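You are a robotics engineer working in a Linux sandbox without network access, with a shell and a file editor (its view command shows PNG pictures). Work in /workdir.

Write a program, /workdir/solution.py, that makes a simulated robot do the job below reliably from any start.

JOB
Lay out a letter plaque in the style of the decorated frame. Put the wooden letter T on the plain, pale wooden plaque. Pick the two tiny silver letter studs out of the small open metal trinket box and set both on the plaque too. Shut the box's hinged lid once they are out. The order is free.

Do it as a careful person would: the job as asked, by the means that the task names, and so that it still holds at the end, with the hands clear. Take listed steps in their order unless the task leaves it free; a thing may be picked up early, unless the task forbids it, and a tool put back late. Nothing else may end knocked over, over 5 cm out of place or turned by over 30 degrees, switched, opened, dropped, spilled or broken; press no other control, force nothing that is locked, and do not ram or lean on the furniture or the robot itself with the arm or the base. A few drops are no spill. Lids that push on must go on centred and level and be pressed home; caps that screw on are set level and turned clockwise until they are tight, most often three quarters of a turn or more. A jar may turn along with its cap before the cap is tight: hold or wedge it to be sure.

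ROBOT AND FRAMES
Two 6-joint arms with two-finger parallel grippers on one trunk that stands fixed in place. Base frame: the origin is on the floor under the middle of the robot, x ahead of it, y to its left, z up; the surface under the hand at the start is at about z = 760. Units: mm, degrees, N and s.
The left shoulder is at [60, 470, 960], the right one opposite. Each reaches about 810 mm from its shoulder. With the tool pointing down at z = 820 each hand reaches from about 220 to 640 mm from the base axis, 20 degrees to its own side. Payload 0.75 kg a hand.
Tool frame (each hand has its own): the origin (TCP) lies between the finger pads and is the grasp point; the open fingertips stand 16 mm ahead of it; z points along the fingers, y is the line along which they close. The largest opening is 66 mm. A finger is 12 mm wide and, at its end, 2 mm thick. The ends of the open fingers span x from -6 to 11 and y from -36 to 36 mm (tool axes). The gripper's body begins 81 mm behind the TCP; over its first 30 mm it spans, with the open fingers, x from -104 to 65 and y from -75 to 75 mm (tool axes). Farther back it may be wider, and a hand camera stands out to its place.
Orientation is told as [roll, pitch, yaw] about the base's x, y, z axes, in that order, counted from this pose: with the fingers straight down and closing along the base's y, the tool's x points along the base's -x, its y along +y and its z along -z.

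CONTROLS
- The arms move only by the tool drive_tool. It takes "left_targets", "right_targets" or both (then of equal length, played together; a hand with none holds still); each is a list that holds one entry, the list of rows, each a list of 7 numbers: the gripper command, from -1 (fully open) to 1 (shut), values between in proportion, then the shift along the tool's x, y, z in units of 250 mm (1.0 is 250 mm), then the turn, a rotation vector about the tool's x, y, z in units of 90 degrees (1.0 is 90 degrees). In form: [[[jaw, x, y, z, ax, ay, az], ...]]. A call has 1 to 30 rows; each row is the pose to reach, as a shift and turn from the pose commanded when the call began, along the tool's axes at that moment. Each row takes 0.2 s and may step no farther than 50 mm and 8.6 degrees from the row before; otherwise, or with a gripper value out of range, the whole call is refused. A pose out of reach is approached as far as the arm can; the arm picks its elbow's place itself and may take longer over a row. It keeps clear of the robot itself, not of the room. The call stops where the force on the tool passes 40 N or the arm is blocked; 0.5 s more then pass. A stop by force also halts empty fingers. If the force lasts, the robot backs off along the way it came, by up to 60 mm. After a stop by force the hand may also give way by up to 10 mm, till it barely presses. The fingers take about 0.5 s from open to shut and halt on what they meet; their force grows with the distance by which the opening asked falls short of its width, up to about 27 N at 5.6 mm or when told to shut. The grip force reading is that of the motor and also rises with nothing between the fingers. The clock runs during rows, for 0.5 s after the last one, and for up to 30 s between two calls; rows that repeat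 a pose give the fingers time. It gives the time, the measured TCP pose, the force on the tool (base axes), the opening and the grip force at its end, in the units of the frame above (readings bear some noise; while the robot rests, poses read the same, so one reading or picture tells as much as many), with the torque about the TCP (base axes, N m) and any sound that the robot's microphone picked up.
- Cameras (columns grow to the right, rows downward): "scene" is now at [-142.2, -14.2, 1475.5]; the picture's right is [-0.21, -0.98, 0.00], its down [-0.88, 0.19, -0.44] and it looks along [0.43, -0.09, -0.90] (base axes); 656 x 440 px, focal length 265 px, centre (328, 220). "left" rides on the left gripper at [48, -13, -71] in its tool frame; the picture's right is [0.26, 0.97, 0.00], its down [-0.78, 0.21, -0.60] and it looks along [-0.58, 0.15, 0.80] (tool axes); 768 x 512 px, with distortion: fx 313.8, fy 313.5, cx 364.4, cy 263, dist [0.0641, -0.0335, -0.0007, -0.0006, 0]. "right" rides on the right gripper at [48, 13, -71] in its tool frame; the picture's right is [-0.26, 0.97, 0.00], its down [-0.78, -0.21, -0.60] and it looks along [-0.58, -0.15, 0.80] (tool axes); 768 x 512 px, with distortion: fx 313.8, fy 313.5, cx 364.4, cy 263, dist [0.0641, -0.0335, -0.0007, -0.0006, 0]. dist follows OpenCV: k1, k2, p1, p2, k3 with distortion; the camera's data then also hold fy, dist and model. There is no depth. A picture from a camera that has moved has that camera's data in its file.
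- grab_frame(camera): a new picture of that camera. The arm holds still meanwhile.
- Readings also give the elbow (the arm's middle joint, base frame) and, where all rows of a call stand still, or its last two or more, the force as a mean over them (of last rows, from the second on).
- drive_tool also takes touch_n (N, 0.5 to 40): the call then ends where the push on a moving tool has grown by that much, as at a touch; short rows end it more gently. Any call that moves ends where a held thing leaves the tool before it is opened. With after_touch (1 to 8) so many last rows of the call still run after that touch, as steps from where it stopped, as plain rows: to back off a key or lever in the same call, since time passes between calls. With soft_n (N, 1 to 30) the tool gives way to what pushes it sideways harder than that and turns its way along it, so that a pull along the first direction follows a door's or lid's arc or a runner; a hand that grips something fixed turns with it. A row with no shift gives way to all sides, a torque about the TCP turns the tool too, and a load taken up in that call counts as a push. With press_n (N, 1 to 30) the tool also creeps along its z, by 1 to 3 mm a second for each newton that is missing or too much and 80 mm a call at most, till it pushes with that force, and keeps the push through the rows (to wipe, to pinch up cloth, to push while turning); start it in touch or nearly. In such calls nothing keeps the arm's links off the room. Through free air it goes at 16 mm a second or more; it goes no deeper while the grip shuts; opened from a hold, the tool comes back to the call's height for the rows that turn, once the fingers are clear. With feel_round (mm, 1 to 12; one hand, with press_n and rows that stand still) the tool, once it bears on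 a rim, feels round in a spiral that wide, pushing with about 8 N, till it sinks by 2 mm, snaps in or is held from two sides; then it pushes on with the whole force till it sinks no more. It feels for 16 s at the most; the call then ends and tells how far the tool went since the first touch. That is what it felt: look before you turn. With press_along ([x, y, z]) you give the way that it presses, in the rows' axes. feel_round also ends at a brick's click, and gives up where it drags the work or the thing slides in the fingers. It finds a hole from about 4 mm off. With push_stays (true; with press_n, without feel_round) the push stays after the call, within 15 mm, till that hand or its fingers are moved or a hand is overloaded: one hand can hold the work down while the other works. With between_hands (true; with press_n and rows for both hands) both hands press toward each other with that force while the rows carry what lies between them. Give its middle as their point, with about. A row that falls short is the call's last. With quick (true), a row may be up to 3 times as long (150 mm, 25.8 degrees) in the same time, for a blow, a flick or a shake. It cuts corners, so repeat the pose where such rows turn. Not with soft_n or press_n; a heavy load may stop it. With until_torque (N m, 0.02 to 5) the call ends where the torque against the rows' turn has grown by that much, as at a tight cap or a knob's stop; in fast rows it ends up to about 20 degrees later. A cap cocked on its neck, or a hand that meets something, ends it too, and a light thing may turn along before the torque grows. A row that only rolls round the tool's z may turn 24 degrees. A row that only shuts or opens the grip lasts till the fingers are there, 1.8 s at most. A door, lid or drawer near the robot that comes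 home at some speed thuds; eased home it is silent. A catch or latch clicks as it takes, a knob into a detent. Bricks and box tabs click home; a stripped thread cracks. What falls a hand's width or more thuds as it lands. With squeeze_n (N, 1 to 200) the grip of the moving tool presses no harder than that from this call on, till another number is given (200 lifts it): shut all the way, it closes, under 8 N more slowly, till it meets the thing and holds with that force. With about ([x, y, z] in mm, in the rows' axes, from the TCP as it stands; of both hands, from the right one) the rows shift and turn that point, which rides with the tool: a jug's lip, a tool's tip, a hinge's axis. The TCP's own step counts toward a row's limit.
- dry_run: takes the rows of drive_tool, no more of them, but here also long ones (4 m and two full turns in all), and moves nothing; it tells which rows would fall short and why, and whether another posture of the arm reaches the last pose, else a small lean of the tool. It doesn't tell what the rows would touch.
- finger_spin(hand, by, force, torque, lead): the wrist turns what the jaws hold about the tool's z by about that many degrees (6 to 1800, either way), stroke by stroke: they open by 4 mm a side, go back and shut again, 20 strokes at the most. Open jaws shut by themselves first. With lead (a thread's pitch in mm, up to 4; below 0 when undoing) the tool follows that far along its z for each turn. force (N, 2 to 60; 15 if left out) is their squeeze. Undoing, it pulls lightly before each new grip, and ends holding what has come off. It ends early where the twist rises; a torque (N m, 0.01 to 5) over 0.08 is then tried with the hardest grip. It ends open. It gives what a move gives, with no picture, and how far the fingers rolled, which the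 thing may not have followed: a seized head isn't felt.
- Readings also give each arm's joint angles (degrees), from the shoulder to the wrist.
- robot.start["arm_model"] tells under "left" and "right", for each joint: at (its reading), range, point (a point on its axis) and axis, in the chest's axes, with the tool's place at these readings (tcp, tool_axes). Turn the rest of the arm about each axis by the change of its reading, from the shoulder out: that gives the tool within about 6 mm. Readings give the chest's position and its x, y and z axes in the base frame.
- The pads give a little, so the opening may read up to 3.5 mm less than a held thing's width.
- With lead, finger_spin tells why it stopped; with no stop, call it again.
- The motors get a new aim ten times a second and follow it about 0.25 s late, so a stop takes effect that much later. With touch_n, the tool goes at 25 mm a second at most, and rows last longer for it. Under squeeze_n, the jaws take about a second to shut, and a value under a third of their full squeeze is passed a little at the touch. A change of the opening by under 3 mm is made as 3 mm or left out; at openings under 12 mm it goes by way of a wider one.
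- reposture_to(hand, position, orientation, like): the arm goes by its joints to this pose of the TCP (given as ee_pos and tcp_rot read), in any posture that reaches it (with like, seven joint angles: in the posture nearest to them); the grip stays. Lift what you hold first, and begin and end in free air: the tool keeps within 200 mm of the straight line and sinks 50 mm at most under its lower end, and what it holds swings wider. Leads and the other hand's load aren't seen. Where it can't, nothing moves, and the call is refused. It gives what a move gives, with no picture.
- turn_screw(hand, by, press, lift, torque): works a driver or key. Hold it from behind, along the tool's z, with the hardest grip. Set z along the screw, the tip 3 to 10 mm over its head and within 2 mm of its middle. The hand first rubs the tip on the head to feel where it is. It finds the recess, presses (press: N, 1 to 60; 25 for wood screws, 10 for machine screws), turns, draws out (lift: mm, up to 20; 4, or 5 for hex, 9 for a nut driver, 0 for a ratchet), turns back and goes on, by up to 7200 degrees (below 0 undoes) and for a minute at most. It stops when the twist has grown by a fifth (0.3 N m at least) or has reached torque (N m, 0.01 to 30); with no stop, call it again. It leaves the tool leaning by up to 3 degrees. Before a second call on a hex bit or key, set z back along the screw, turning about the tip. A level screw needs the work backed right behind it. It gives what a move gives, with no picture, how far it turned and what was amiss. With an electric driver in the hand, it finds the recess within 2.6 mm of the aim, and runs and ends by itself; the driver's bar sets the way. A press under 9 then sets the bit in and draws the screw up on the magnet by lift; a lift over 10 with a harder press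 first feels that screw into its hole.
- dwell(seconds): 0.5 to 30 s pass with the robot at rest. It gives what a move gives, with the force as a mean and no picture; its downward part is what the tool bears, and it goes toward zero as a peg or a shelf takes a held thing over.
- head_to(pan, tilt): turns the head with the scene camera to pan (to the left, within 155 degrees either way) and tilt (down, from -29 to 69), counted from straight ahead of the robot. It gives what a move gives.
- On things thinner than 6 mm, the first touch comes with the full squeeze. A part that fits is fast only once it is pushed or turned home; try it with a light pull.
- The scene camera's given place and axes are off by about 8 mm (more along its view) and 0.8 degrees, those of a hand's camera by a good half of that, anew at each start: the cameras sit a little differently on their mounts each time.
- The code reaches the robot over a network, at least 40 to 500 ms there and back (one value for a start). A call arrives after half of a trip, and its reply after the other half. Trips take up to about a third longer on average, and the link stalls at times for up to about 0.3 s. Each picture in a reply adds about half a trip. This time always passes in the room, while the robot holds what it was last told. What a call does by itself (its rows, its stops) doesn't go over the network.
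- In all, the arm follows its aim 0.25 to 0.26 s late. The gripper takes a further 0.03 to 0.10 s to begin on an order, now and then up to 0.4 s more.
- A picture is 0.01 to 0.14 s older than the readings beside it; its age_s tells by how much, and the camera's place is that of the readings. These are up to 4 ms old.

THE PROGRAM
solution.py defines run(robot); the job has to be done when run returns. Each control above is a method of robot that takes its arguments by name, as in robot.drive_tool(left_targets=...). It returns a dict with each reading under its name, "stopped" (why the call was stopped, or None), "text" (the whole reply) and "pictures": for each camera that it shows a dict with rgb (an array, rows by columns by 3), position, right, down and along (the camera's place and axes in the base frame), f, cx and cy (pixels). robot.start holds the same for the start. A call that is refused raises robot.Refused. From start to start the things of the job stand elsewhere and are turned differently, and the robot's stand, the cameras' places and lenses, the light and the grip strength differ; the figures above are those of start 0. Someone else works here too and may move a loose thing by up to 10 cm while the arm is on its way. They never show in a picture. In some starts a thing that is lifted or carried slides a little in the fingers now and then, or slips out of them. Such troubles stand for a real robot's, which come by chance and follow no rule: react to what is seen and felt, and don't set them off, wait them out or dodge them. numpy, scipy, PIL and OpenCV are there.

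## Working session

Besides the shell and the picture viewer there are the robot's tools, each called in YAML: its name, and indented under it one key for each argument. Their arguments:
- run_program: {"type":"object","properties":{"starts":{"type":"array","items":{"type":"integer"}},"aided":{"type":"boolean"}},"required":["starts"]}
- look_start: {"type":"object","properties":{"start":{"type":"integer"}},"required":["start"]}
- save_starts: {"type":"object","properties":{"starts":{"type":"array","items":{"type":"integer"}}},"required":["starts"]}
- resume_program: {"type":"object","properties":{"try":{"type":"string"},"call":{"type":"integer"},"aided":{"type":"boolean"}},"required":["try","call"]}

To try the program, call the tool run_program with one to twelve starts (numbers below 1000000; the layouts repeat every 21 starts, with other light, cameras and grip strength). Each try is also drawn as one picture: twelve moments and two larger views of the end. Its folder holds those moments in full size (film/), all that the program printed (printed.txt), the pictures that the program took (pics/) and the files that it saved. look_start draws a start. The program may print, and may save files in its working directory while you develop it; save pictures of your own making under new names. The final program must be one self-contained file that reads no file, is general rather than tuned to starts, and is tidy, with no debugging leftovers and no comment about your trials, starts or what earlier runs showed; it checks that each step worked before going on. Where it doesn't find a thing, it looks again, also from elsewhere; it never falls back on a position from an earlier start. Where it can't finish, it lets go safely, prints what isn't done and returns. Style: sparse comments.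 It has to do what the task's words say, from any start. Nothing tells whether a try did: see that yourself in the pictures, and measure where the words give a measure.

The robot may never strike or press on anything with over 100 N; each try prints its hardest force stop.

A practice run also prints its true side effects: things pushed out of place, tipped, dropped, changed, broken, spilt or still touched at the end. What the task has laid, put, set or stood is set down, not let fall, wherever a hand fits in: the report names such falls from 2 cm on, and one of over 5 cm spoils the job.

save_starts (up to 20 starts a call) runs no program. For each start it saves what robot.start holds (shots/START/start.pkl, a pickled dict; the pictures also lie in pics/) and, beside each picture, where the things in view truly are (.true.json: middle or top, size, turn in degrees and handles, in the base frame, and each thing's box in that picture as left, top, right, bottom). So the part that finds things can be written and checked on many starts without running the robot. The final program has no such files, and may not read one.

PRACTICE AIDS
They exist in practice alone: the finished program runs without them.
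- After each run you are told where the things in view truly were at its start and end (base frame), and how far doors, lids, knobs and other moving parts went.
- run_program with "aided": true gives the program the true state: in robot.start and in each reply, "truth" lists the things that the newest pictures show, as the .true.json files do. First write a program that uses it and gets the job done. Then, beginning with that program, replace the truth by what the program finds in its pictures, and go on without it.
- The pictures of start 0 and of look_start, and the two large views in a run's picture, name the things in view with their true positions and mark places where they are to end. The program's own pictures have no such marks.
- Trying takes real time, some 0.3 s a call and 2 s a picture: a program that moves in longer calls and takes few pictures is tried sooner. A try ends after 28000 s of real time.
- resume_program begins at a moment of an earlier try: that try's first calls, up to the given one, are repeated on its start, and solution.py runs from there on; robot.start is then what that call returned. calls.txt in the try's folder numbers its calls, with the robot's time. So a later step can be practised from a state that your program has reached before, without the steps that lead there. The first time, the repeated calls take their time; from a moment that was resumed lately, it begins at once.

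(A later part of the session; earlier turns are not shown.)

run_program:
  starts: [0]
  aided: true

```text
start 0: the program ran to its end; ended at 81 s after 82 calls; force stops 0; side effects: none; picture: runs/004_start0/film.png
truly, at the start (base frame, mm): wooden letter T middle [307.0, 171.0, 764.0], turned -89.0 degrees; wooden plaque middle [370.0, 35.0, 766.0], turned 41.0 degrees; letter stud middle [386.0, -86.0, 771.0], turned -90.0 degrees; letter stud middle [378.0, -111.0, 771.0], turned -90.0 degrees; trinket box lid middle [409.0, -55.0, 816.0], turned to 105.0 degrees (shut 0.0, open 105.0); hole press lever middle [516.0, -360.0, 895.0], turned to -0.0 degrees (shut 0.0, open 30.0); hole press pin middle [565.0, -360.0, 830.0], slid to -0.0 (shut 0.0, open 22.0); chipboard scrap middle [482.0, -279.0, 761.0], turned -20.0 degrees; hole press middle [553.0, -360.0, 810.0], turned -90.0 degrees; self-adhesive rose middle [570.0, -230.0, 766.0], turned -16.0 degrees; waxed backing card middle [580.0, -207.0, 760.0], turned -98.0 degrees; chipboard scrap middle [490.0, -151.0, 761.0], turned -65.0 degrees; self-adhesive rose middle [590.0, -185.0, 766.0], turned -53.0 degrees; trinket box middle [390.0, -100.0, 770.0], turned -90.0 degrees; chipboard scrap middle [681.0, -264.0, 761.0], turned -130.0 degrees; chipboard tag middle [710.0, -370.0, 761.0], turned -93.0 degrees
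truly, at the end (base frame, mm): wooden letter T middle [307.0, 171.0, 764.0], turned -89.0 degrees; wooden plaque middle [370.0, 35.0, 766.0], turned 41.0 degrees; letter stud middle [386.0, -86.0, 771.0], turned -90.0 degrees; letter stud middle [378.0, -111.0, 771.0], turned -90.0 degrees; trinket box lid middle [409.0, -55.0, 816.0], turned to 105.0 degrees (shut 0.0, open 105.0); trinket box middle [390.0, -100.0, 770.0], turned -90.0 degrees; chipboard scrap middle [490.0, -151.0, 761.0], turned -65.0 degrees; chipboard scrap middle [482.0, -279.0, 761.0], turned -20.0 degrees; self-adhesive rose middle [590.0, -185.0, 766.0], turned -53.0 degrees; waxed backing card middle [580.0, -207.0, 760.0], turned -98.0 degrees; hole press lever middle [516.0, -360.0, 895.0], turned to -0.0 degrees (shut 0.0, open 30.0); pink craft mat middle [608.0, 50.0, 761.0], turned -103.0 degrees; sequin pot lid middle [643.0, 2.0, 778.0], turned -90.0 degrees; sequin pot middle [643.0, 2.0, 769.0], turned -90.0 degrees; steel ruler middle [672.0, -3.0, 763.0], turned -103.0 degrees; ink pad middle [540.0, 380.0, 768.0], turned -90.0 degrees
truly, parts that move: trinket box lid turns from 0 (shut) to 105 (open) degrees: 105 at the start, 105 to 105 on the way, 105 at the end; hole press lever turns from 0 (shut) to 30 (open) degrees: -0 at the start, -0 to -0 on the way, -0 at the end; hole press pin slides from 0 (shut) to 22 (open) mm: -0 at the start, -0 to -0 on the way, -0 at the end; embosser crank turns from 0 (shut) to 720 (open) degrees: 0 at the start, 0 to 0 on the way, 0 at the end; embosser bed slides from 0 (shut) to 120 (open) mm: 0 at the start, 0 to 0 on the way, 0 at the end
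ft cmd [368.  37. 816.] err [-1.   2.3 -5.2] [ 0.4  0.2 -0. ] F [-6.1, 8.0, -3.4] w 65.9 0.0 None t 44.4
 left cmd [368.  35. 816.] err [ 0.1  1.9 -2.5] [0.1 0.  0. ] F [-7.5, 11.7, -1.0] w 65.9 0.1 None t 45.4
 left cmd [368.  33. 816.] err [0.8 1.8 0.5] [-0.2 -0.2 -0. ] F [-8.3, 14.0, -0.3] w 65.9 0.1 None t 46.4
 left cmd [368.  33. 818.] err [1.2 0.9 0. ] [-0.2 -0.2 -0. ] F [-8.3, 11.6, -1.4] w 65.9 0.0 None t 47.4
 left cmd [368.  33. 820.] err [ 1.   1.  -1.9] [-0.1 -0.1 -0. ] F [-4.6, 8.0, -1.2] w 65.9 0.1 None t 48.3
 left cmd [368.  33. 822.] err [ 0.3  1.6 -3.5] [0.1 0.  0. ] F [-3.7, 6.9, -1.2] w 65.9 0.1 None t 49.3
 left cmd [368.  33. 820.] err [ 0.2  1.5 -1.4] [0.1 0.  0. ] F [0.7, -0.3, 0.9] w 65.9 0.0 None t 50.3
 left cmd [368.  33. 818.] err [0.7 0.8 0.7] [-0.1 -0.1 -0. ] F [-1.0, 1.9, 1.4] w 65.9 0.0 None t 51.3
 left cmd [368.  33. 816.] err [0.9 0.3 2.7] [-0.2 -0.2 -0. ] F [-2.6, 4.6, 2.2] w 65.9 0.1 None t 52.3
 left cmd [368.  33. 814.] err [ 1.4 -0.2  4.8] [-0.3 -0.3 -0. ] F [-6.5, 10.4, 3.1] w 65.9 0.2 None t 53.3
 left cmd [ 330.  330. 1020.] err [ 0.8 -1.  -3.7] [-0.5  0.3  0. ] F [11.5, -7.6, 2.2] w 65.9 0.0 None t 56.3
 right cmd [ 390. -100.  970.] err [-0.2 -2.9  1.4] [-0.2 -0.4  0.2] F [-14.3, -16.5, -7.2] w 65.9 0.1 None t 58.9
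 right cmd [ 390. -100.  900.] err [2.4 1.  5.2] [ 0.2 -0.7  0.4] F [1.7, 3.6, 6.4] w 65.9 0.0 None t 60.2
 right cmd [ 390. -100.  900.] err [ 1.6 -0.6  1. ] [-0.1 -0.6 -0.3] F [-6.9, -7.8, 0.3] w 65.9 0.1 None t 62.5
 right cmd [ 390. -100.  900.] err [ 1.4 -0.7  1.3] [-0.2 -0.5 -0.4] F [2.7, 2.3, 3.4] w 65.9 0.1 None t 64.8
 right cmd [ 390. -100.  900.] err [ 1.4 -1.   0.8] [-0.3 -0.5  0.2] F [1.9, -0.2, 2.1] w 65.9 0.1 None t 69.5
 right cmd [ 390. -100.  900.] err [ 1.2 -1.   0.6] [-0.4 -0.4  0.3] F [0.1, -1.5, 2.0] w 65.9 0.1 None t 71.8
 right cmd [ 390. -100.  900.] err [ 1.1 -1.   0.4] [-0.4 -0.4  0. ] F [0.8, 2.2, 1.8] w 50.0 0.0 None t 73.3
 right cmd [ 390. -100.  900.] err [ 1.  -1.1  0.4] [-0.4 -0.3  0. ] F [1.2, 1.6, 3.1] w 32.9 0.0 None t 74.8
 right cmd [ 390. -100.  900.] err [ 1.  -1.   0.2] [-0.4 -0.3  0. ] F [-1.7, -1.4, 1.1] w 20.0 0.0 None t 76.4
 right cmd [ 390. -100.  900.] err [ 0.9 -1.   0.2] [-0.3 -0.4  0. ] F [-4.1, -3.4, -0.2] w 10.0 0.0 None t 77.7
 right cmd [ 390. -100.  900.] err [ 0.9 -0.9  0.2] [-0.2 -0.3  0. ] F [-4.0, -3.8, 0.0] w 0.0 21.8 None t 79.0
 right cmd [ 390. -100.  900.] err [ 0.7 -0.9  0. ] [-0.2 -0.3 -0.1] F [1.5, 2.7, 1.5] w 65.9 0.0 None t 80.7
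```

```bash
cd /workdir; ls runs/004_start0 runs/004_start0/pics | head -30; cut -c1-260 runs/004_start0/printed.txt | head -90; head -5 runs/004_start0/calls.txt | cut -c1-300
```

```text
runs/004_start0:
calls.txt
film
film.png
log.pkl
pics
printed.txt
solution.py

runs/004_start0/pics:
000_left.json
000_left.png
000_right.json
000_right.png
000_scene.json
000_scene.png
003_left.json
003_left.png
005_left.json
005_left.png
008_left.json
008_left.png
010_left.json
010_left.png
013_left.json
013_left.png
015_left.json
015_left.png
017_left.json
017_left.png
<class 'list'> [{'name': 'wooden letter T', 'centre': [307.0, 171.0, 764.0], 'size': [50.0, 70.0, 8.0], 'yaw': -89.0, 'tilt': 0, 'foot_top_z': [760.0, 768.0]}, {'name': 'wooden plaque', 'centre': [370.0, 35.0, 766.0], 'size': [120.0, 85.0, 12.0], 'yaw': 41.0, 
 right cmd [ 330. -380. 1020.] err [ 3.1  3.5 -1.9] [-0.   0.4  0.1] F [13.9, 4.9, 2.5] w 65.9 0.2 None t 1.8
clock: 1.8
left_ee_pos: [343.8, 83.6, 981.2]
left_tcp_rot: [0.5, 0.5, -0.1]
left_wrist_force: [-0.8, 0.1, 0.7]
left_torque: [0.22, 0.02, 0.02]
left_grip_width: 65.9
left_gripper_force: 0.0
left_joint angles: [53.7, 25.5, 0.0, 69.2, 0.1, 86.1, 53.5]
left_elbow: [168.0, 323.0, 1205.1]
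right_ee_pos: [333.1, -376.5, 1018.1]
right_tcp_rot: [0.0, 0.4, 0.1]
right_wrist_force: [13.9, 4.9, 2.5]
right_torque: [0.17, -0.33, -0.05]
right_grip_width: 65.9
right_gripper_force: 0.2
right_joint angles: [18.8, -12.4, 0.0, 111.6, 0.2, 81.2, 18.6]
right_elbow: [53.9, -471.9, 1266.1]
right joints allow a turn about the tool's z of: [150.0, -190.0]
chest position: [0.2, -0.0, 960.0]
chest axes: [[1.0, 0.0, 0.0], [0.0, 1.0, 0.0], [0.0, 0.0, 1.0]]
head pan, tilt: [-12.4, 64.1]
dict_keys(['stopped', 'text', 'clock', 'left_ee_pos', 'left_tcp_rot', 'left_wrist_force', 'left_torque', 'left_grip_width', 'left_gripper_force', 'left_joint angles', 'left_elbow', 'right_ee_pos', 'right_tcp_rot', 'right_wrist_force', 'right_torque', 'right_gr
 left cmd [370.  35. 966.] err [-0.3  1.7  4. ] [-0.4 -0.2 -0.1] F [-13.5, 21.0, -6.0] w 65.9 0.0 None t 3.0
 left cmd [370.  35. 896.] err [1.  0.5 7.3] [-0.7 -0.4 -0.1] F [2.2, -0.8, 4.9] w 65.9 0.1 None t 4.3
 left cmd [370.  35. 896.] err [0.6 0.5 4. ] [-0.4 -0.3  0.5] F [-7.5, 11.3, 0.6] w 65.9 0.0 None t 6.6
 left cmd [370.  35. 896.] err [ 0.  -0.1  3.8] [-0.3 -0.1  0. ] F [-4.9, 7.6, 0.2] w 65.9 0.0 None t 8.9
 left cmd [370.  35. 896.] err [0.4 0.  2.2] [-0.3 -0.2 -0.3] F [-2.2, 2.7, 0.2] w 65.9 0.0 None t 13.7
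 left cmd [370.  35. 896.] err [-0.8 -1.4  4.2] [-0.4 -0.5 -0.1] F [-18.1, 19.6, -2.9] w 65.9 0.0 None t 16.0
 left cmd [370.  35. 896.] err [ -0.4   1.6 -14. ] [ 1.5  0.9 -0.1] F [11.7, -19.5, -2.0] w 65.9 0.1 None t 17.9
 left cmd [370.  35. 896.] err [-1. -1.  4.] [-0.4 -0.5 -0.1] F [-16.0, 24.5, -2.8] w 65.9 0.0 None t 19.4
 left cmd [370.  35. 896.] err [ -2.2   0.9 -14.1] [ 1.4  0.7 -0.1] F [12.3, -17.1, -2.6] w 65.9 0.1 None t 21.1
 left cmd [370.  35. 846.] err [1.7 1.2 5.3] [-0.7 -0.3  0.2] F [-12.0, 16.1, 1.2] w 65.9 0.1 None t 22.4
 left cmd [370.  35. 816.] err [ 3.7 -1.8  9.6] [-1.  -0.5  0.2] F [1.8, -1.7, 5.4] w 65.9 0.1 None t 23.6
taken
dict_keys(['stopped', 'text', 'taken', 'truth', 'pictures'])
 left cmd [370.  35. 816.] err [ 3.7 -1.1  8.5] [-0.7 -0.6  0.3] F [2.2, -1.4, 4.7] w 50.0 0.1 None t 25.1
 left cmd [370.  35. 816.] err [ 3.7 -1.2  8. ] [-0.8 -0.6 -0. ] F [1.6, -2.1, 4.9] w 32.9 0.1 None t 26.6
 left cmd [370.  35. 816.] err [ 3.8 -1.2  7.5] [-0.8 -0.7 -0. ] F [2.1, -1.8, 4.5] w 20.0 0.1 None t 28.1
 left cmd [370.  35. 816.] err [ 3.6 -1.   7. ] [-0.8 -0.6 -0. ] F [1.2, -1.3, 3.8] w 10.0 0.1 None t 29.4
 left cmd [370.  35. 816.] err [ 3.5 -1.   6.6] [-0.7 -0.6 -0. ] F [2.0, -2.6, 4.0] w 0.0 21.3 None t 30.7
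 left cmd [370.  35. 816.] err [ 3.2 -0.8  6.2] [-0.7 -0.6 -0. ] F [0.6, -1.9, 2.8] w 65.9 0.0 None t 32.4
 left cmd [372.  35. 816.] err [ 1.1 -0.8  6. ] [-0.7 -0.5 -0. ] F [-8.6, 12.0, 1.8] w 65.9 0.1 None t 33.5
 left cmd [374.  35. 816.] err [ 0.  -1.7  5.4] [-0.6 -0.5  0.1] F [-12.9, 15.4, 2.2] w 65.9 0.0 None t 34.5
 left cmd [376.  35. 816.] err [-1.1 -1.1  5.8] [-0.6 -0.5  0.1] F [-11.3, 15.9, 1.0] w 65.9 0.0 None t 35.5
 left cmd [374.  35. 816.] err [ 1.  -1.   5.7] [-0.6 -0.5  0.1] F [-0.7, 1.5, 3.2] w 65.9 0.1 None t 36.5
 left cmd [372.  35. 816.] err [ 2.9 -1.   5.5] [-0.6 -0.5  0.1] F [-0.2, 0.5, 3.0] w 65.9 0.1 None t 37.5
 left cmd [370.  35. 816.] err [3.  0.2 3.2] [-0.4 -0.3 -0. ] F [6.0, -6.4, 3.0] w 65.9 0.1 None t 38.5
 left cmd [368.  35. 816.] err [1.9 0.3 0.6] [-0.2 -0.2 -0. ] F [6.4, -8.3, 1.5] w 65.9 0.1 None t 39.5
 left cmd [368.  37. 816.] err [ 1.1 -0.3 -0.9] [0. 0. 0.] F [7.8, -8.6, 0.8] w 65.9 0.0 None t 40.4
 left cmd [368.  39. 816.] err [-0.4 -0.5 -4.1] [ 0.3  0.1 -0. ] F [8.0, -10.2, -1.6] w 65.9 0.0 None t 41.4
 left cmd [368.  41. 816.] err [-1.8 -0.4 -7.4] [ 0.6  0.3 -0. ] F [9.5, -13.4, -2.0] w 65.9 0.0 None t 42.4
 left cmd [368.  39. 816.] err [-1.7  1.6 -7.3] [ 0.6  0.3 -0. ] F [0.0, 0.4, -2.3] w 65.9 0.1 None t 43.4
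 left cmd [368.  37. 816.] err [-1.   2.3 -5.2] [ 0.4  0.2 -0. ] F [-6.1, 8.0, -3.4] w 65.9 0.0 None t 44.4
 left cmd [368.  35. 816.] err [ 0.1  1.9 -2.5] [0.1 0.  0. ] F [-7.5, 11.7, -1.0] w 65.9 0.1 None t 45.4
 left cmd [368.  33. 816.] err [0.8 1.8 0.5] [-0.2 -0.2 -0. ] F [-8.3, 14.0, -0.3] w 65.9 0.1 None t 46.4
 left cmd [368.  33. 818.] err [1.2 0.9 0. ] [-0.2 -0.2 -0. ] F [-8.3, 11.6, -1.4] w 65.9 0.0 None t 47.4
 left cmd [368.  33. 820.] err [ 1.   1.  -1.9] [-0.1 -0.1 -0. ] F [-4.6, 8.0, -1.2] w 65.9 0.1 None t 48.3
 left cmd [368.  33. 822.] err [ 0.3  1.6 -3.5] [0.1 0.  0. ] F [-3.7, 6.9, -1.2] w 65.9 0.1 None t 49.3
 left cmd [368.  33. 820.] err [ 0.2  1.5 -1.4] [0.1 0.  0. ] F [0.7, -0.3, 0.9] w 65.9 0.0 None t 50.3
 left cmd [368.  33. 818.] err [0.7 0.8 0.7] [-0.1 -0.1 -0. ] F [-1.0, 1.9, 1.4] w 65.9 0.0 None t 51.3
 left cmd [368.  33. 816.] err [0.9 0.3 2.7] [-0.2 -0.2 -0. ] F [-2.6, 4.6, 2.2] w 65.9 0.1 None t 52.3
 left cmd [368.  33. 814.] err [ 1.4 -0.2  4.8] [-0.3 -0.3 -0. ] F [-6.5, 10.4, 3.1] w 65.9 0.2 None t 53.3
 left cmd [ 330.  330. 1020.] err [ 0.8 -1.  -3.7] [-0.5  0.3  0. ] F [11.5, -7.6, 2.2] w 65.9 0.0 None t 56.3
 right cmd [ 390. -100.  970.] err [-0.2 -2.9  1.4] [-0.2 -0.4  0.2] F [-14.3, -16.5, -7.2] w 65.9 0.1 None t 58.9
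 right cmd [ 390. -100.  900.] err [2.4 1.  5.2] [ 0.2 -0.7  0.4] F [1.7, 3.6, 6.4] w 65.9 0.0 None t 60.2
 right cmd [ 390. -100.  900.] err [ 1.6 -0.6  1. ] [-0.1 -0.6 -0.3] F [-6.9, -7.8, 0.3] w 65.9 0.1 None t 62.5
 right cmd [ 390. -100.  900.] err [ 1.4 -0.7  1.3] [-0.2 -0.5 -0.4] F [2.7, 2.3, 3.4] w 65.9 0.1 None t 64.8
 right cmd [ 390. -100.  900.] err [ 1.4 -1.   0.8] [-0.3 -0.5  0.2] F [1.9, -0.2, 2.1] w 65.9 0.1 None t 69.5
 right cmd [ 390. -100.  900.] err [ 1.2 -1.   0.6] [-0.4 -0.4  0.3] F [0.1, -1.5, 2.0] w 65.9 0.1 None t 71.8
 right cmd [ 390. -100.  900.] err [ 1.1 -1.   0.4] [-0.4 -0.4  0. ] F [0.8, 2.2, 1.8] w 50.0 0.0 None t 73.3
 right cmd [ 390. -100.  900.] err [ 1.  -1.1  0.4] [-0.4 -0.3  0. ] F [1.2, 1.6, 3.1] w 32.9 0.0 None t 74.8
 right cmd [ 390. -100.  900.] err [ 1.  -1.   0.2] [-0.4 -0.3  0. ] F [-1.7, -1.4, 1.1] w 20.0 0.0 None t 76.4
 right cmd [ 390. -100.  900.] err [ 0.9 -1.   0.2] [-0.3 -0.4  0. ] F [-4.1, -3.4, -0.2] w 10.0 0.0 None t 77.7
 right cmd [ 390. -100.  900.] err [ 0.9 -0.9  0.2] [-0.2 -0.3  0. ] F [-4.0, -3.8, 0.0] w 0.0 21.8 None t 79.0
 right cmd [ 390. -100.  900.] err [ 0.7 -0.9  0. ] [-0.2 -0.3 -0.1] F [1.5, 2.7, 1.5] w 65.9 0.0 None t 80.7
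1 1.8 s drive_tool
2 3.0 s drive_tool
3 3.1 s grab_frame
4 4.3 s drive_tool
5 4.4 s grab_frame
```

View /workdir/runs/004_start0/film.png

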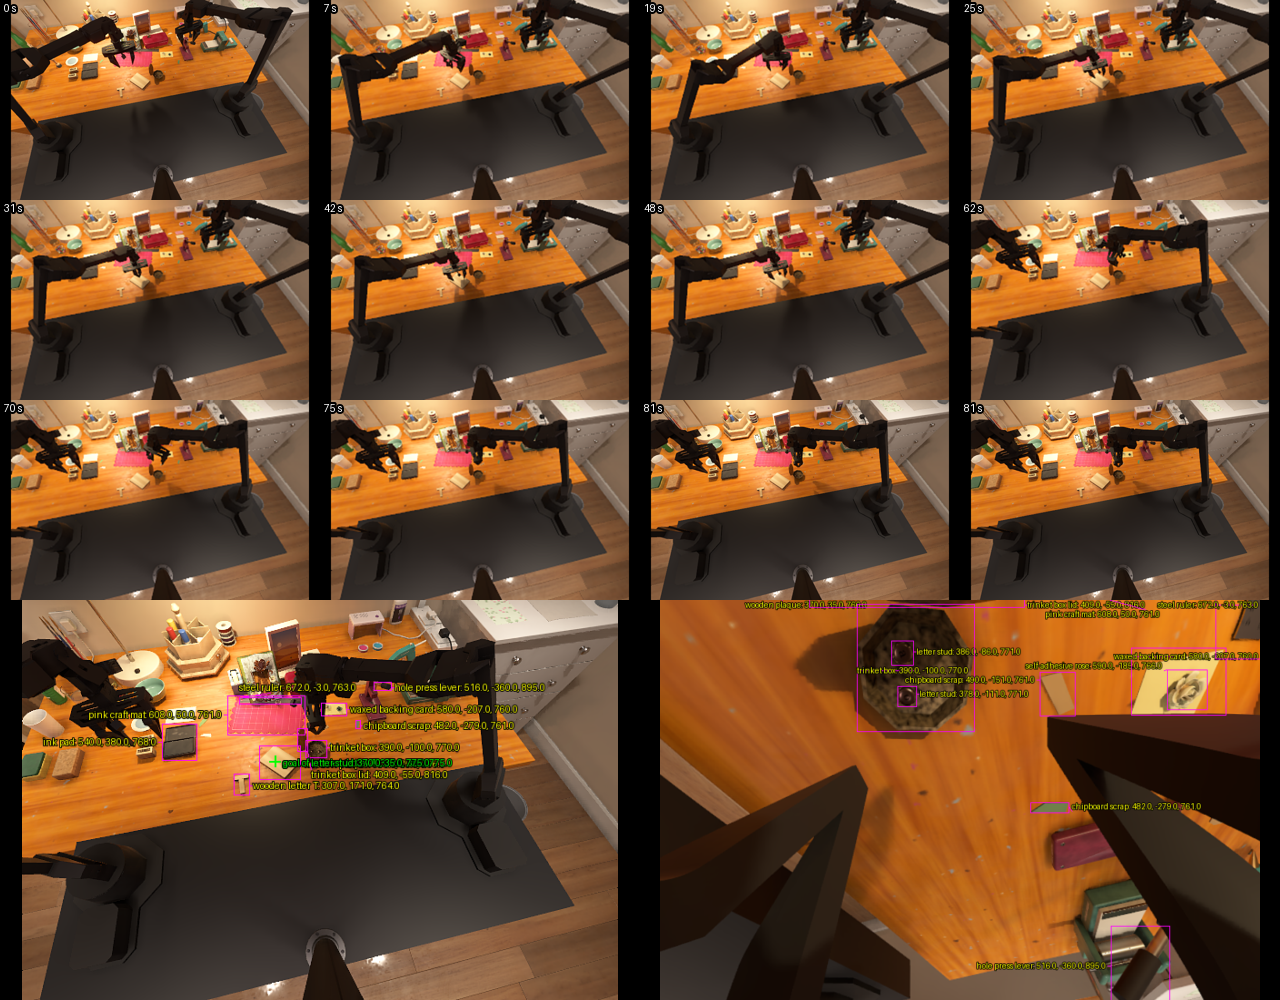

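```bash
cd /workdir; cat > sheet.py <<'E'
import sys,pickle,cv2,numpy as np
def sheet(ims,cols,out,scale=1,labels=None):
    t=[]
    for i,im in enumerate(ims):
        im=cv2.resize(im,None,fx=scale,fy=scale,interpolation=cv2.INTER_AREA if scale<1 else cv2.INTER_CUBIC)
        if labels: cv2.putText(im,str(labels[i]),(5,18),0,0.55,(0,255,0),2)
        t.append(im)
    h=max(a.shape[0] for a in t); w=max(a.shape[1] for a in t)
    t=[cv2.copyMakeBorder(a,0,h-a.shape[0],0,w-a.shape[1],0) for a in t]
    while len(t)%cols: t.append(t[0]*0)
    cv2.imwrite(out,np.vstack([np.hstack(t[i:i+cols]) for i in range(0,len(t),cols)]))
if __name__=='__main__':
    d=pickle.load(open(sys.argv[1]+'/log.pkl','rb'))['log']
    idx=[int(a) for a in sys.argv[4:]]
    sheet([list(d[i]['r']['pictures'].values())[0]['rgb'][...,::-1].copy() for i in idx],int(sys.argv[2]),'v/s.png',float(sys.argv[3]),idx)
E
python3 sheet.py runs/004_start0 2 1 10 14 18 19 20 26
```

```text
(no output)
```

View /workdir/v/s.png

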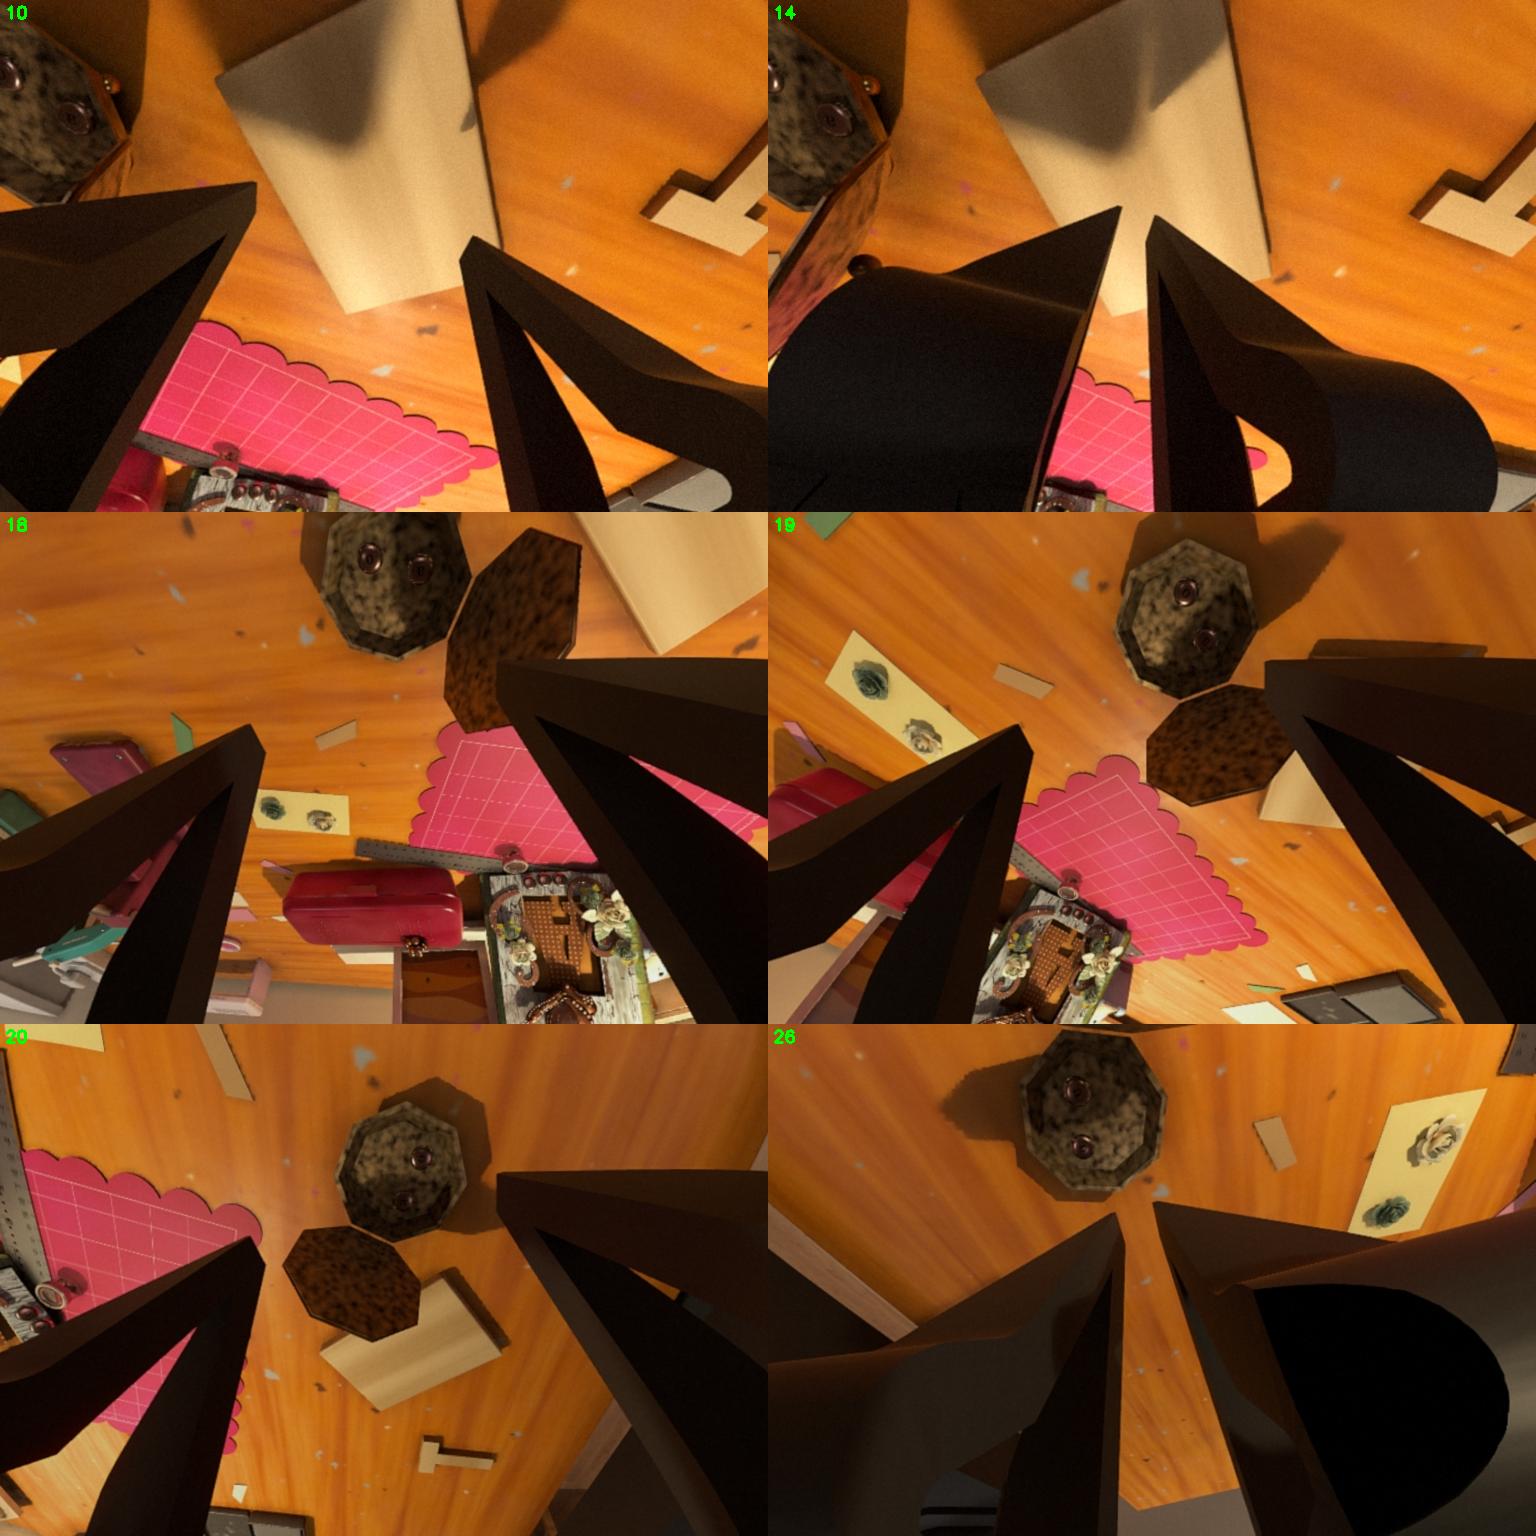

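```bash
cd /workdir; python3 -c "
import cv2,numpy as np,pickle
from sheet import sheet
d=pickle.load(open('runs/004_start0/log.pkl','rb'))['log']
ims=[d[i]['r']['pictures'][d[i]['side']]['rgb'] for i in (10,19)]+[cv2.imread(f'shots/{s}/pics/000_{c}.png')[...,::-1] for s,c in [(28,'left'),(12,'left')]]
t=[]
for im in ims:
    f=cv2.GaussianBlur(im.astype(np.float32),(0,0),1)+4
    br=f[...,2]/f[...,0]; gr=f[...,1]/f[...,0]
    t+=[cv2.applyColorMap(np.clip(br*255,0,255).astype(np.uint8),cv2.COLORMAP_TURBO),cv2.applyColorMap(np.clip((gr-.3)/.7*255,0,255).astype(np.uint8),cv2.COLORMAP_TURBO)]
sheet(t,2,'v/s.png',0.8)
"
```

```text
(no output)
```

View /workdir/v/s.png

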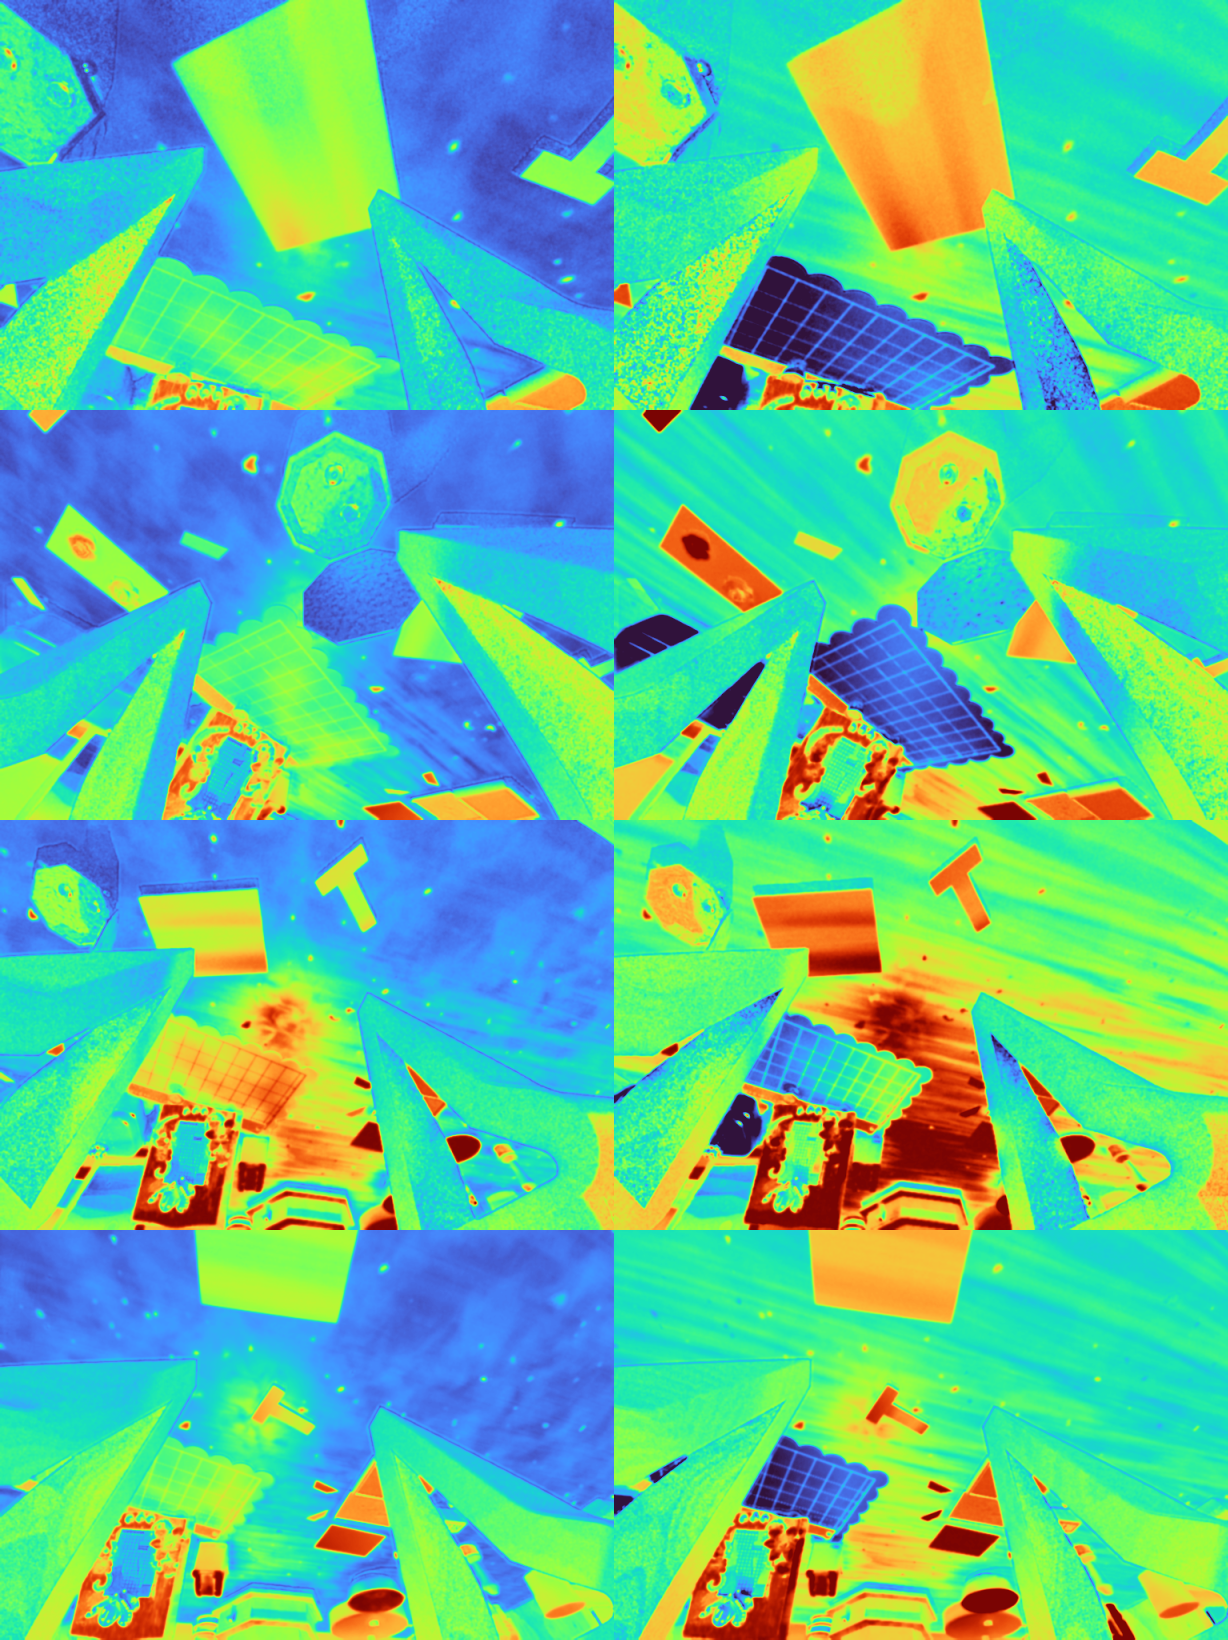

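```bash
cd /workdir; cat > dev/vis0.py <<'E'
import numpy as np, cv2, pickle
from scipy.spatial.transform import Rotation as Rot
from scipy.optimize import least_squares
from scipy.ndimage import map_coordinates
DOWN=np.diag([-1.,1,-1])
def rpy(r): return Rot.from_euler('xyz',r,degrees=True).as_matrix()@DOWN
def rv(w): return Rot.from_rotvec(w,degrees=True).as_matrix()
class Cam:
    def __init__(s,pic):
        s.rgb=pic['rgb']; s.p=np.array(pic['position'],float)
        s.R=Rot.from_matrix(np.stack([pic['right'],pic['down'],pic['along']],1)).as_matrix()
        s.f=np.array([pic['f'],pic.get('fy',pic['f'])]); s.c=np.array([pic['cx'],pic['cy']]); s.d=np.array(pic.get('dist',np.zeros(5)))
        f=cv2.GaussianBlur(s.rgb.astype(np.float32),(0,0),0.8)+4
        s.pale=(f[...,1]+0.7*f[...,2])/f[...,0]
        s.lum=f.mean(2)
    def proj(s,X,p=None,R=None):
        p=s.p if p is None else p; R=s.R if R is None else R
        q=(X-p)@R; z=np.maximum(q[...,2],1); x=q[...,0]/z; y=q[...,1]/z
        r2=np.minimum(x*x+y*y,2.6); k1,k2,p1,p2,k3=s.d
        k=1+k1*r2+k2*r2*r2
        return np.stack([x*k+2*p1*x*y+p2*(r2+2*x*x),y*k+p1*(r2+2*y*y)+2*p2*x*y],-1)*s.f+s.c
def outline(poly,z,step=3):
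    P=[];T=[]
    for a,b in zip(poly,np.roll(poly,-1,0)):
        L=np.linalg.norm(b-a); n=max(2,int(L/step))
        for t in (np.arange(n)+.5)/n:
            if min(t,1-t)*L>1.4: P.append([*(a+t*(b-a)),z]); T.append([*((b-a)/L),0])
    return np.array(P),np.array(T)
def place(poly,c,yaw):
    a=np.radians(yaw); return poly@np.array([[np.cos(a),np.sin(a)],[-np.sin(a),np.cos(a)]])+c[:2]
PLQ=np.array([[60,42.5],[-60,42.5],[-60,-42.5],[60,-42.5]])
def octa(r): a=np.radians(np.arange(8)*45.); return r*np.stack([np.cos(a),np.sin(a)],1)
def edges(cam,P,T,p,R,rng,mask):
    u=cam.proj(P,p,R); out=np.cross(T,[0,0,1.])
    t=cam.proj(P+T*.5,p,R)-u; t/=np.linalg.norm(t,axis=1,keepdims=True)+1e-9
    n=np.stack([t[:,1],-t[:,0]],1); n*=np.sign(((cam.proj(P+out*.5,p,R)-u)*n).sum(1))[:,None]
    s=np.arange(-rng,rng+.01,.5)
    g=u[:,None]+n[:,None]*s[None,:,None]
    v=sum(map_coordinates(cam.pale,[g[...,1]+k*t[:,None,1],g[...,0]+k*t[:,None,0]],order=1,mode='nearest') for k in(-1.5,0,1.5))/3
    m=map_coordinates(mask,[g[...,1],g[...,0]],order=0,cval=1)
    d=(v[:,:-4]-v[:,4:])*(1-np.maximum(m[:,:-4],m[:,4:]))
    k=d.argmax(1); i=np.arange(len(u)); kk=np.clip(k,1,d.shape[1]-2)
    a,b,c=d[i,kk-1],d[i,kk],d[i,kk+1]
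    off=s[2:-2][kk]+.5*np.clip(.5*(a-c)/(a-2*b+c-1e-9),-1,1)
    ok=(b>.07)&(k==kk)&(m[:,len(s)//2]==0)
    return u+n*off[:,None],n,ok
def fitcam(cam,P,T,tcp,mask,x0=np.zeros(6),rngs=(30,20,12,6,4,3)):
    x=x0.copy()
    def pose(x): D=rv(x[3:]); return tcp+x[:3]+D@(cam.p-tcp),D@cam.R
    for rng in rngs:
        e,n,ok=edges(cam,P,T,*pose(x),rng,mask)
        f=lambda x:np.r_[((cam.proj(P[ok],*pose(x))-e[ok])*n[ok]).sum(1),x/np.array([10,10,10,5,5,5])*.5]
        r=least_squares(f,x,loss='soft_l1',f_scale=max(.4,rng/8)); x=r.x
    return x,pose(x),ok.sum(),np.median(abs(r.fun[:-6])) if ok.any() else 9
def fingermask(cam):
    m=(cam.lum<55).astype(np.uint8)
    m=cv2.morphologyEx(m,cv2.MORPH_OPEN,np.ones((3,3)))
    n,l=cv2.connectedComponents(m)
    ids=set(l[-1])-{0}
    return cv2.dilate(np.isin(l,list(ids)).astype(np.uint8),np.ones((7,7)))
def rect(cam,p,R,c,z,half,res):
    g=np.arange(-half,half,res); X=np.stack(np.broadcast_arrays(c[0]-g[:,None],c[1]-g[None,:],z),-1)
    u=cam.proj(X,p,R).astype(np.float32); return cv2.remap(cam.rgb,u[...,0],u[...,1],cv2.INTER_CUBIC)
E
cat > a1.py <<'E'
import sys; sys.path.insert(0,'dev')
from vis0 import *
from sheet import sheet
np.set_printoptions(suppress=True,precision=1,linewidth=200)
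D=pickle.load(open('runs/004_start0/log.pkl','rb'))
a=outline(place(PLQ,np.array([370,35.]),41),772); b=outline(place(octa(38),np.array([390,-100.]),0),780)
P=np.r_[a[0],b[0]];T=np.r_[a[1],b[1]]
ims=[];x=np.zeros(6)
for i,e in enumerate(D['log'][:-1]):
    k=e['side']; cam=Cam(e['r']['pictures'][k]); tcp=np.array(e['arm'][k+'_ee_pos']); Rt=rpy(e['arm'][k+'_tcp_rot'])
    x,(p,R),n,med=fitcam(cam,P,T,tcp,fingermask(cam))
    print(i,k,tcp,e['arm'][k+'_tcp_rot'],'base',x,'tool',Rt.T@x[:3],Rt.T@x[3:],n,round(med,2),np.array(e['arm'][k+'_joint angles']).round())
    im=cam.rgb[...,::-1].copy()
    for u in cam.proj(P,p,R): cv2.circle(im,tuple(np.round(u).astype(int).tolist()),1,(0,255,0),-1)
    for u in cam.proj(P): cv2.circle(im,tuple(np.round(u).astype(int).tolist()),1,(255,0,0),-1)
    ims.append(im)
    if i in(1,4): cv2.imwrite(f'v/T{i}.png',rect(cam,p,R,[307,171],768,50,.2)[...,::-1])
sheet([ims[i] for i in (0,1,3,4,5,6,17,19,21)],3,'v/s.png',.66)
E
python3 a1.py
```

```text
0 left [369.7  36.7 970. ] [-0.4, -0.2, -0.1] base [-9.9 -0.6  2.  -3.5  1.7  3.2] tool [ 9.9 -0.6 -2. ] [ 3.5  1.7 -3.3] 194 0.2 [54. 38.  0. 50.  0. 91. 54.]
1 left [371.   35.5 903.3] [-0.7, -0.4, -0.1] base [-6.7 -1.4  2.5 -3.4  2.2  4.1] tool [ 6.6 -1.4 -2.5] [ 3.4  2.1 -4.1] 193 0.26 [54. 39.  0. 61.  0. 79. 54.]
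2 left [370.6  35.5 900. ] [0.0, -0.5, -49.5] base [-4.5 -0.3  2.5 -3.1  2.9  3.8] tool [ 2.7 -3.6 -2.5] [ 4.2 -0.5 -3.9] 135 0.1 [54. 40.  0. 61.  0. 79.  5.]
3 left [370.   34.9 899.8] [0.2, -0.3, -100.0] base [-3.5  1.5  2.1 -3.5  2.7  3.9] tool [ 0.9 -3.7 -2.1] [ 2.1 -3.9 -3.9] 161 0.16 [ 54.  40.   0.  60.   0.  80. -46.]
4 left [370.4  35.  898.2] [-0.3, 0.1, 49.7] base [-3.  -2.7  3.2 -3.3  3.2  3.8] tool [ 4.   0.5 -3.2] [-0.4  4.6 -3.8] 136 0.24 [ 54.  40.   0.  60.   0.  79. 104.]
5 left [369.2  33.6 900.2] [-0.4, 19.5, -0.2] base [-5.8 -2.7  6.7 -2.4  2.2  3.4] tool [ 7.7 -2.7 -4.3] [ 3.4  2.2 -2.4] 125 0.14 [ 49.  53.   0.  38.  15. 101.  50.]
6 left [369.6  36.6 882. ] [1.5, -14.1, -0.5] base [-6.   0.6 -0.5 -3.6  2.3  4.3] tool [ 5.9  0.6 -1. ] [ 2.4  2.4 -5. ] 127 0.2 [ 59.  36.   0.  72. -14.  67.  64.]
7 left [369.  34. 900.] [14.6, -0.5, -0.1] base [-7.1  1.2 -0.2 -3.4  2.1  3.2] tool [7.1 1.1 0.4] [ 3.4  2.8 -2.6] 155 0.24 [ 58.  53.   0.  37.  -8. 102.  57.]
8 left [367.8  35.9 881.9] [-13.6, 0.7, -0.1] base [-3.  -2.1  5.5 -3.3  2.4  4.6] tool [ 3.  -3.3 -4.8] [ 3.4  1.3 -5. ] 139 0.13 [51. 33.  0. 77. 10. 60. 47.]
9 left [371.7  36.2 851.3] [-0.7, -0.3, 0.2] base [-5.6 -0.6  2.5 -3.9  2.   4.3] tool [ 5.5 -0.6 -2.5] [ 3.8  1.9 -4.3] 121 0.15 [54. 42.  0. 65.  0. 72. 54.]
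10 left [373.7  33.2 825.6] [-1.0, -0.5, 0.2] base [-4.7 -0.7  2.6 -3.8  2.2  4.4] tool [ 4.6 -0.7 -2.6] [ 3.8  2.1 -4.5] 107 0.13 [54. 45.  0. 66.  0. 68. 54.]
11 left [373.7  33.9 824.5] [-0.7, -0.6, 0.3] base [-3.7 -1.9  2.9 -2.9  2.9  4.4] tool [ 3.6 -1.9 -2.9] [ 2.9  2.9 -4.5] 108 0.17 [54. 45.  0. 66.  0. 68. 54.]
12 left [373.7  33.8 824. ] [-0.8, -0.6, 0.0] base [-3.7 -1.9  2.9 -2.8  3.   4.5] tool [ 3.7 -1.9 -2.9] [ 2.7  3.  -4.5] 101 0.18 [54. 45.  0. 66.  0. 68. 54.]
13 left [373.8  33.8 823.5] [-0.8, -0.7, 0.0] base [-3.5 -1.8  3.1 -2.8  3.1  4.5] tool [ 3.4 -1.8 -3.2] [ 2.7  3.  -4.6] 93 0.17 [54. 45.  0. 66.  0. 68. 54.]
14 left [373.6  34.  823. ] [-0.8, -0.6, 0.0] base [-4.4 -1.2  2.6 -3.3  2.4  4.5] tool [ 4.3 -1.2 -2.7] [ 3.3  2.4 -4.6] 96 0.14 [54. 45.  0. 66.  0. 68. 54.]
15 left [373.5  34.  822.6] [-0.7, -0.6, 0.0] base [ 8.6 -9.8 -2.   4.6 14.7  6.5] tool [-8.6 -9.8  2.2] [-4.7 14.6 -6.6] 68 0.22 [54. 45.  0. 66.  0. 68. 54.]
16 left [373.2  34.2 822.2] [-0.7, -0.6, 0.0] base [-4.3 -0.8  2.5 -3.8  2.3  4.5] tool [ 4.3 -0.8 -2.5] [ 3.7  2.3 -4.5] 108 0.14 [54. 45.  0. 66.  0. 68. 54.]
17 right [ 389.8 -102.9  971.4] [-0.2, -0.4, 0.2] base [ 11.1  45.6  18.2 -13.1   3.2   6.5] tool [-11.4  45.5 -18.3] [13.1  3.2 -6.6] 27 0.18 [48. 28.  0. 67. -0. 85. 48.]
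18 right [392.4 -99.  905.2] [0.2, -0.7, 0.4] base [-32.8 -52.3 -33.   23.1 -27.   14.5] tool [ 33.6 -52.2  32.4] [-23.1 -27.1 -14.3] 13 0.36 [48. 31.  0. 74. -0. 74. 48.]
19 right [ 391.6 -100.6  901. ] [-0.5, -0.3, 49.7] base [111.1  -6.1 -22.9   8.5  42.1  23.3] tool [-67.1 -88.4  24. ] [-37.8  20.5 -23.3] 22 0.36 [48. 32.  0. 75. -1. 73. -1.]
20 right [ 391.4 -100.7  901.3] [-0.5, 0.3, 99.6] base [ 8.   5.2 -8.2 -7.1 -3.9  7.2] tool [-3.9 -8.7  8.3] [ 2.7  7.5 -7.3] 128 0.08 [ 48.  32.   0.  75.  -1.  74. -51.]
21 right [ 391.4 -101.   900.8] [0.2, -0.6, -49.8] base [-70.4  15.2 -40.1 -13.4 -41.8  -8.2] tool [ 57.4 -44.1  39.4] [-23.2 -37.2   8.4] 24 0.36 [48. 32.  0. 75. -1. 74. 98.]
22 right [ 391.2 -101.   900.6] [0.5, -0.3, -99.7] base [ 17.8  30.1 -57.3 -35.5  17.9  -6.8] tool [33.  12.  57.3] [ 11.7 -38.1   6.4] 17 0.45 [ 48.  32.   0.  75.  -1.  74. 148.]
23 right [ 391.1 -101.   900.4] [0.5, -0.3, -100.0] base [ 31.7  35.5 -34.  -23.9  19.   19.4] tool [40.6 24.7 34. ] [ 14.4 -26.7 -19.8] 14 0.24 [ 48.  32.   0.  75.  -1.  74. 148.]
24 right [ 391.  -101.1  900.4] [0.4, -0.3, -100.0] base [ 13.2  23.3 -69.6 -39.   22.5 -12.2] tool [25.6  8.5 69.5] [ 15.4 -42.4  11.8] 16 0.2 [ 48.  32.   0.  75.  -0.  74. 148.]
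25 right [ 391.  -101.   900.2] [0.4, -0.3, -100.0] base [-27.3  40.2 -14.2 -28.8 -15.1  13.6] tool [ 34.9 -34.   13.8] [-19.9 -25.7 -13.7] 37 0.56 [ 48.  32.   0.  75.  -0.  74. 148.]
26 right [ 390.9 -101.   900.2] [0.4, -0.2, -100.0] base [ -7.2  56.8 -29.1 -37.9  -3.   18.2] tool [ 54.8 -17.1  28.8] [ -9.6 -36.6 -18.4] 28 0.23 [ 48.  32.   0.  75.  -0.  74. 148.]
27 right [ 390.9 -100.9  900.2] [0.3, -0.2, -100.0] base [-14.9  15.8  15.7 -11.4  -7.7  10.6] tool [ 12.9 -17.4 -15.8] [ -9.6  -9.8 -10.7] 18 0.3 [ 48.  32.   0.  75.  -0.  74. 148.]
28 right [ 390.7 -100.9  900. ] [0.3, -0.2, -100.1] base [ 46.6   8.7 -39.  -11.5  27.3  17.5] tool [16.8 44.1 39.2] [ 24.8 -16.1 -17.7] 19 0.23 [ 48.  32.   0.  75.  -0.  74. 148.]
```

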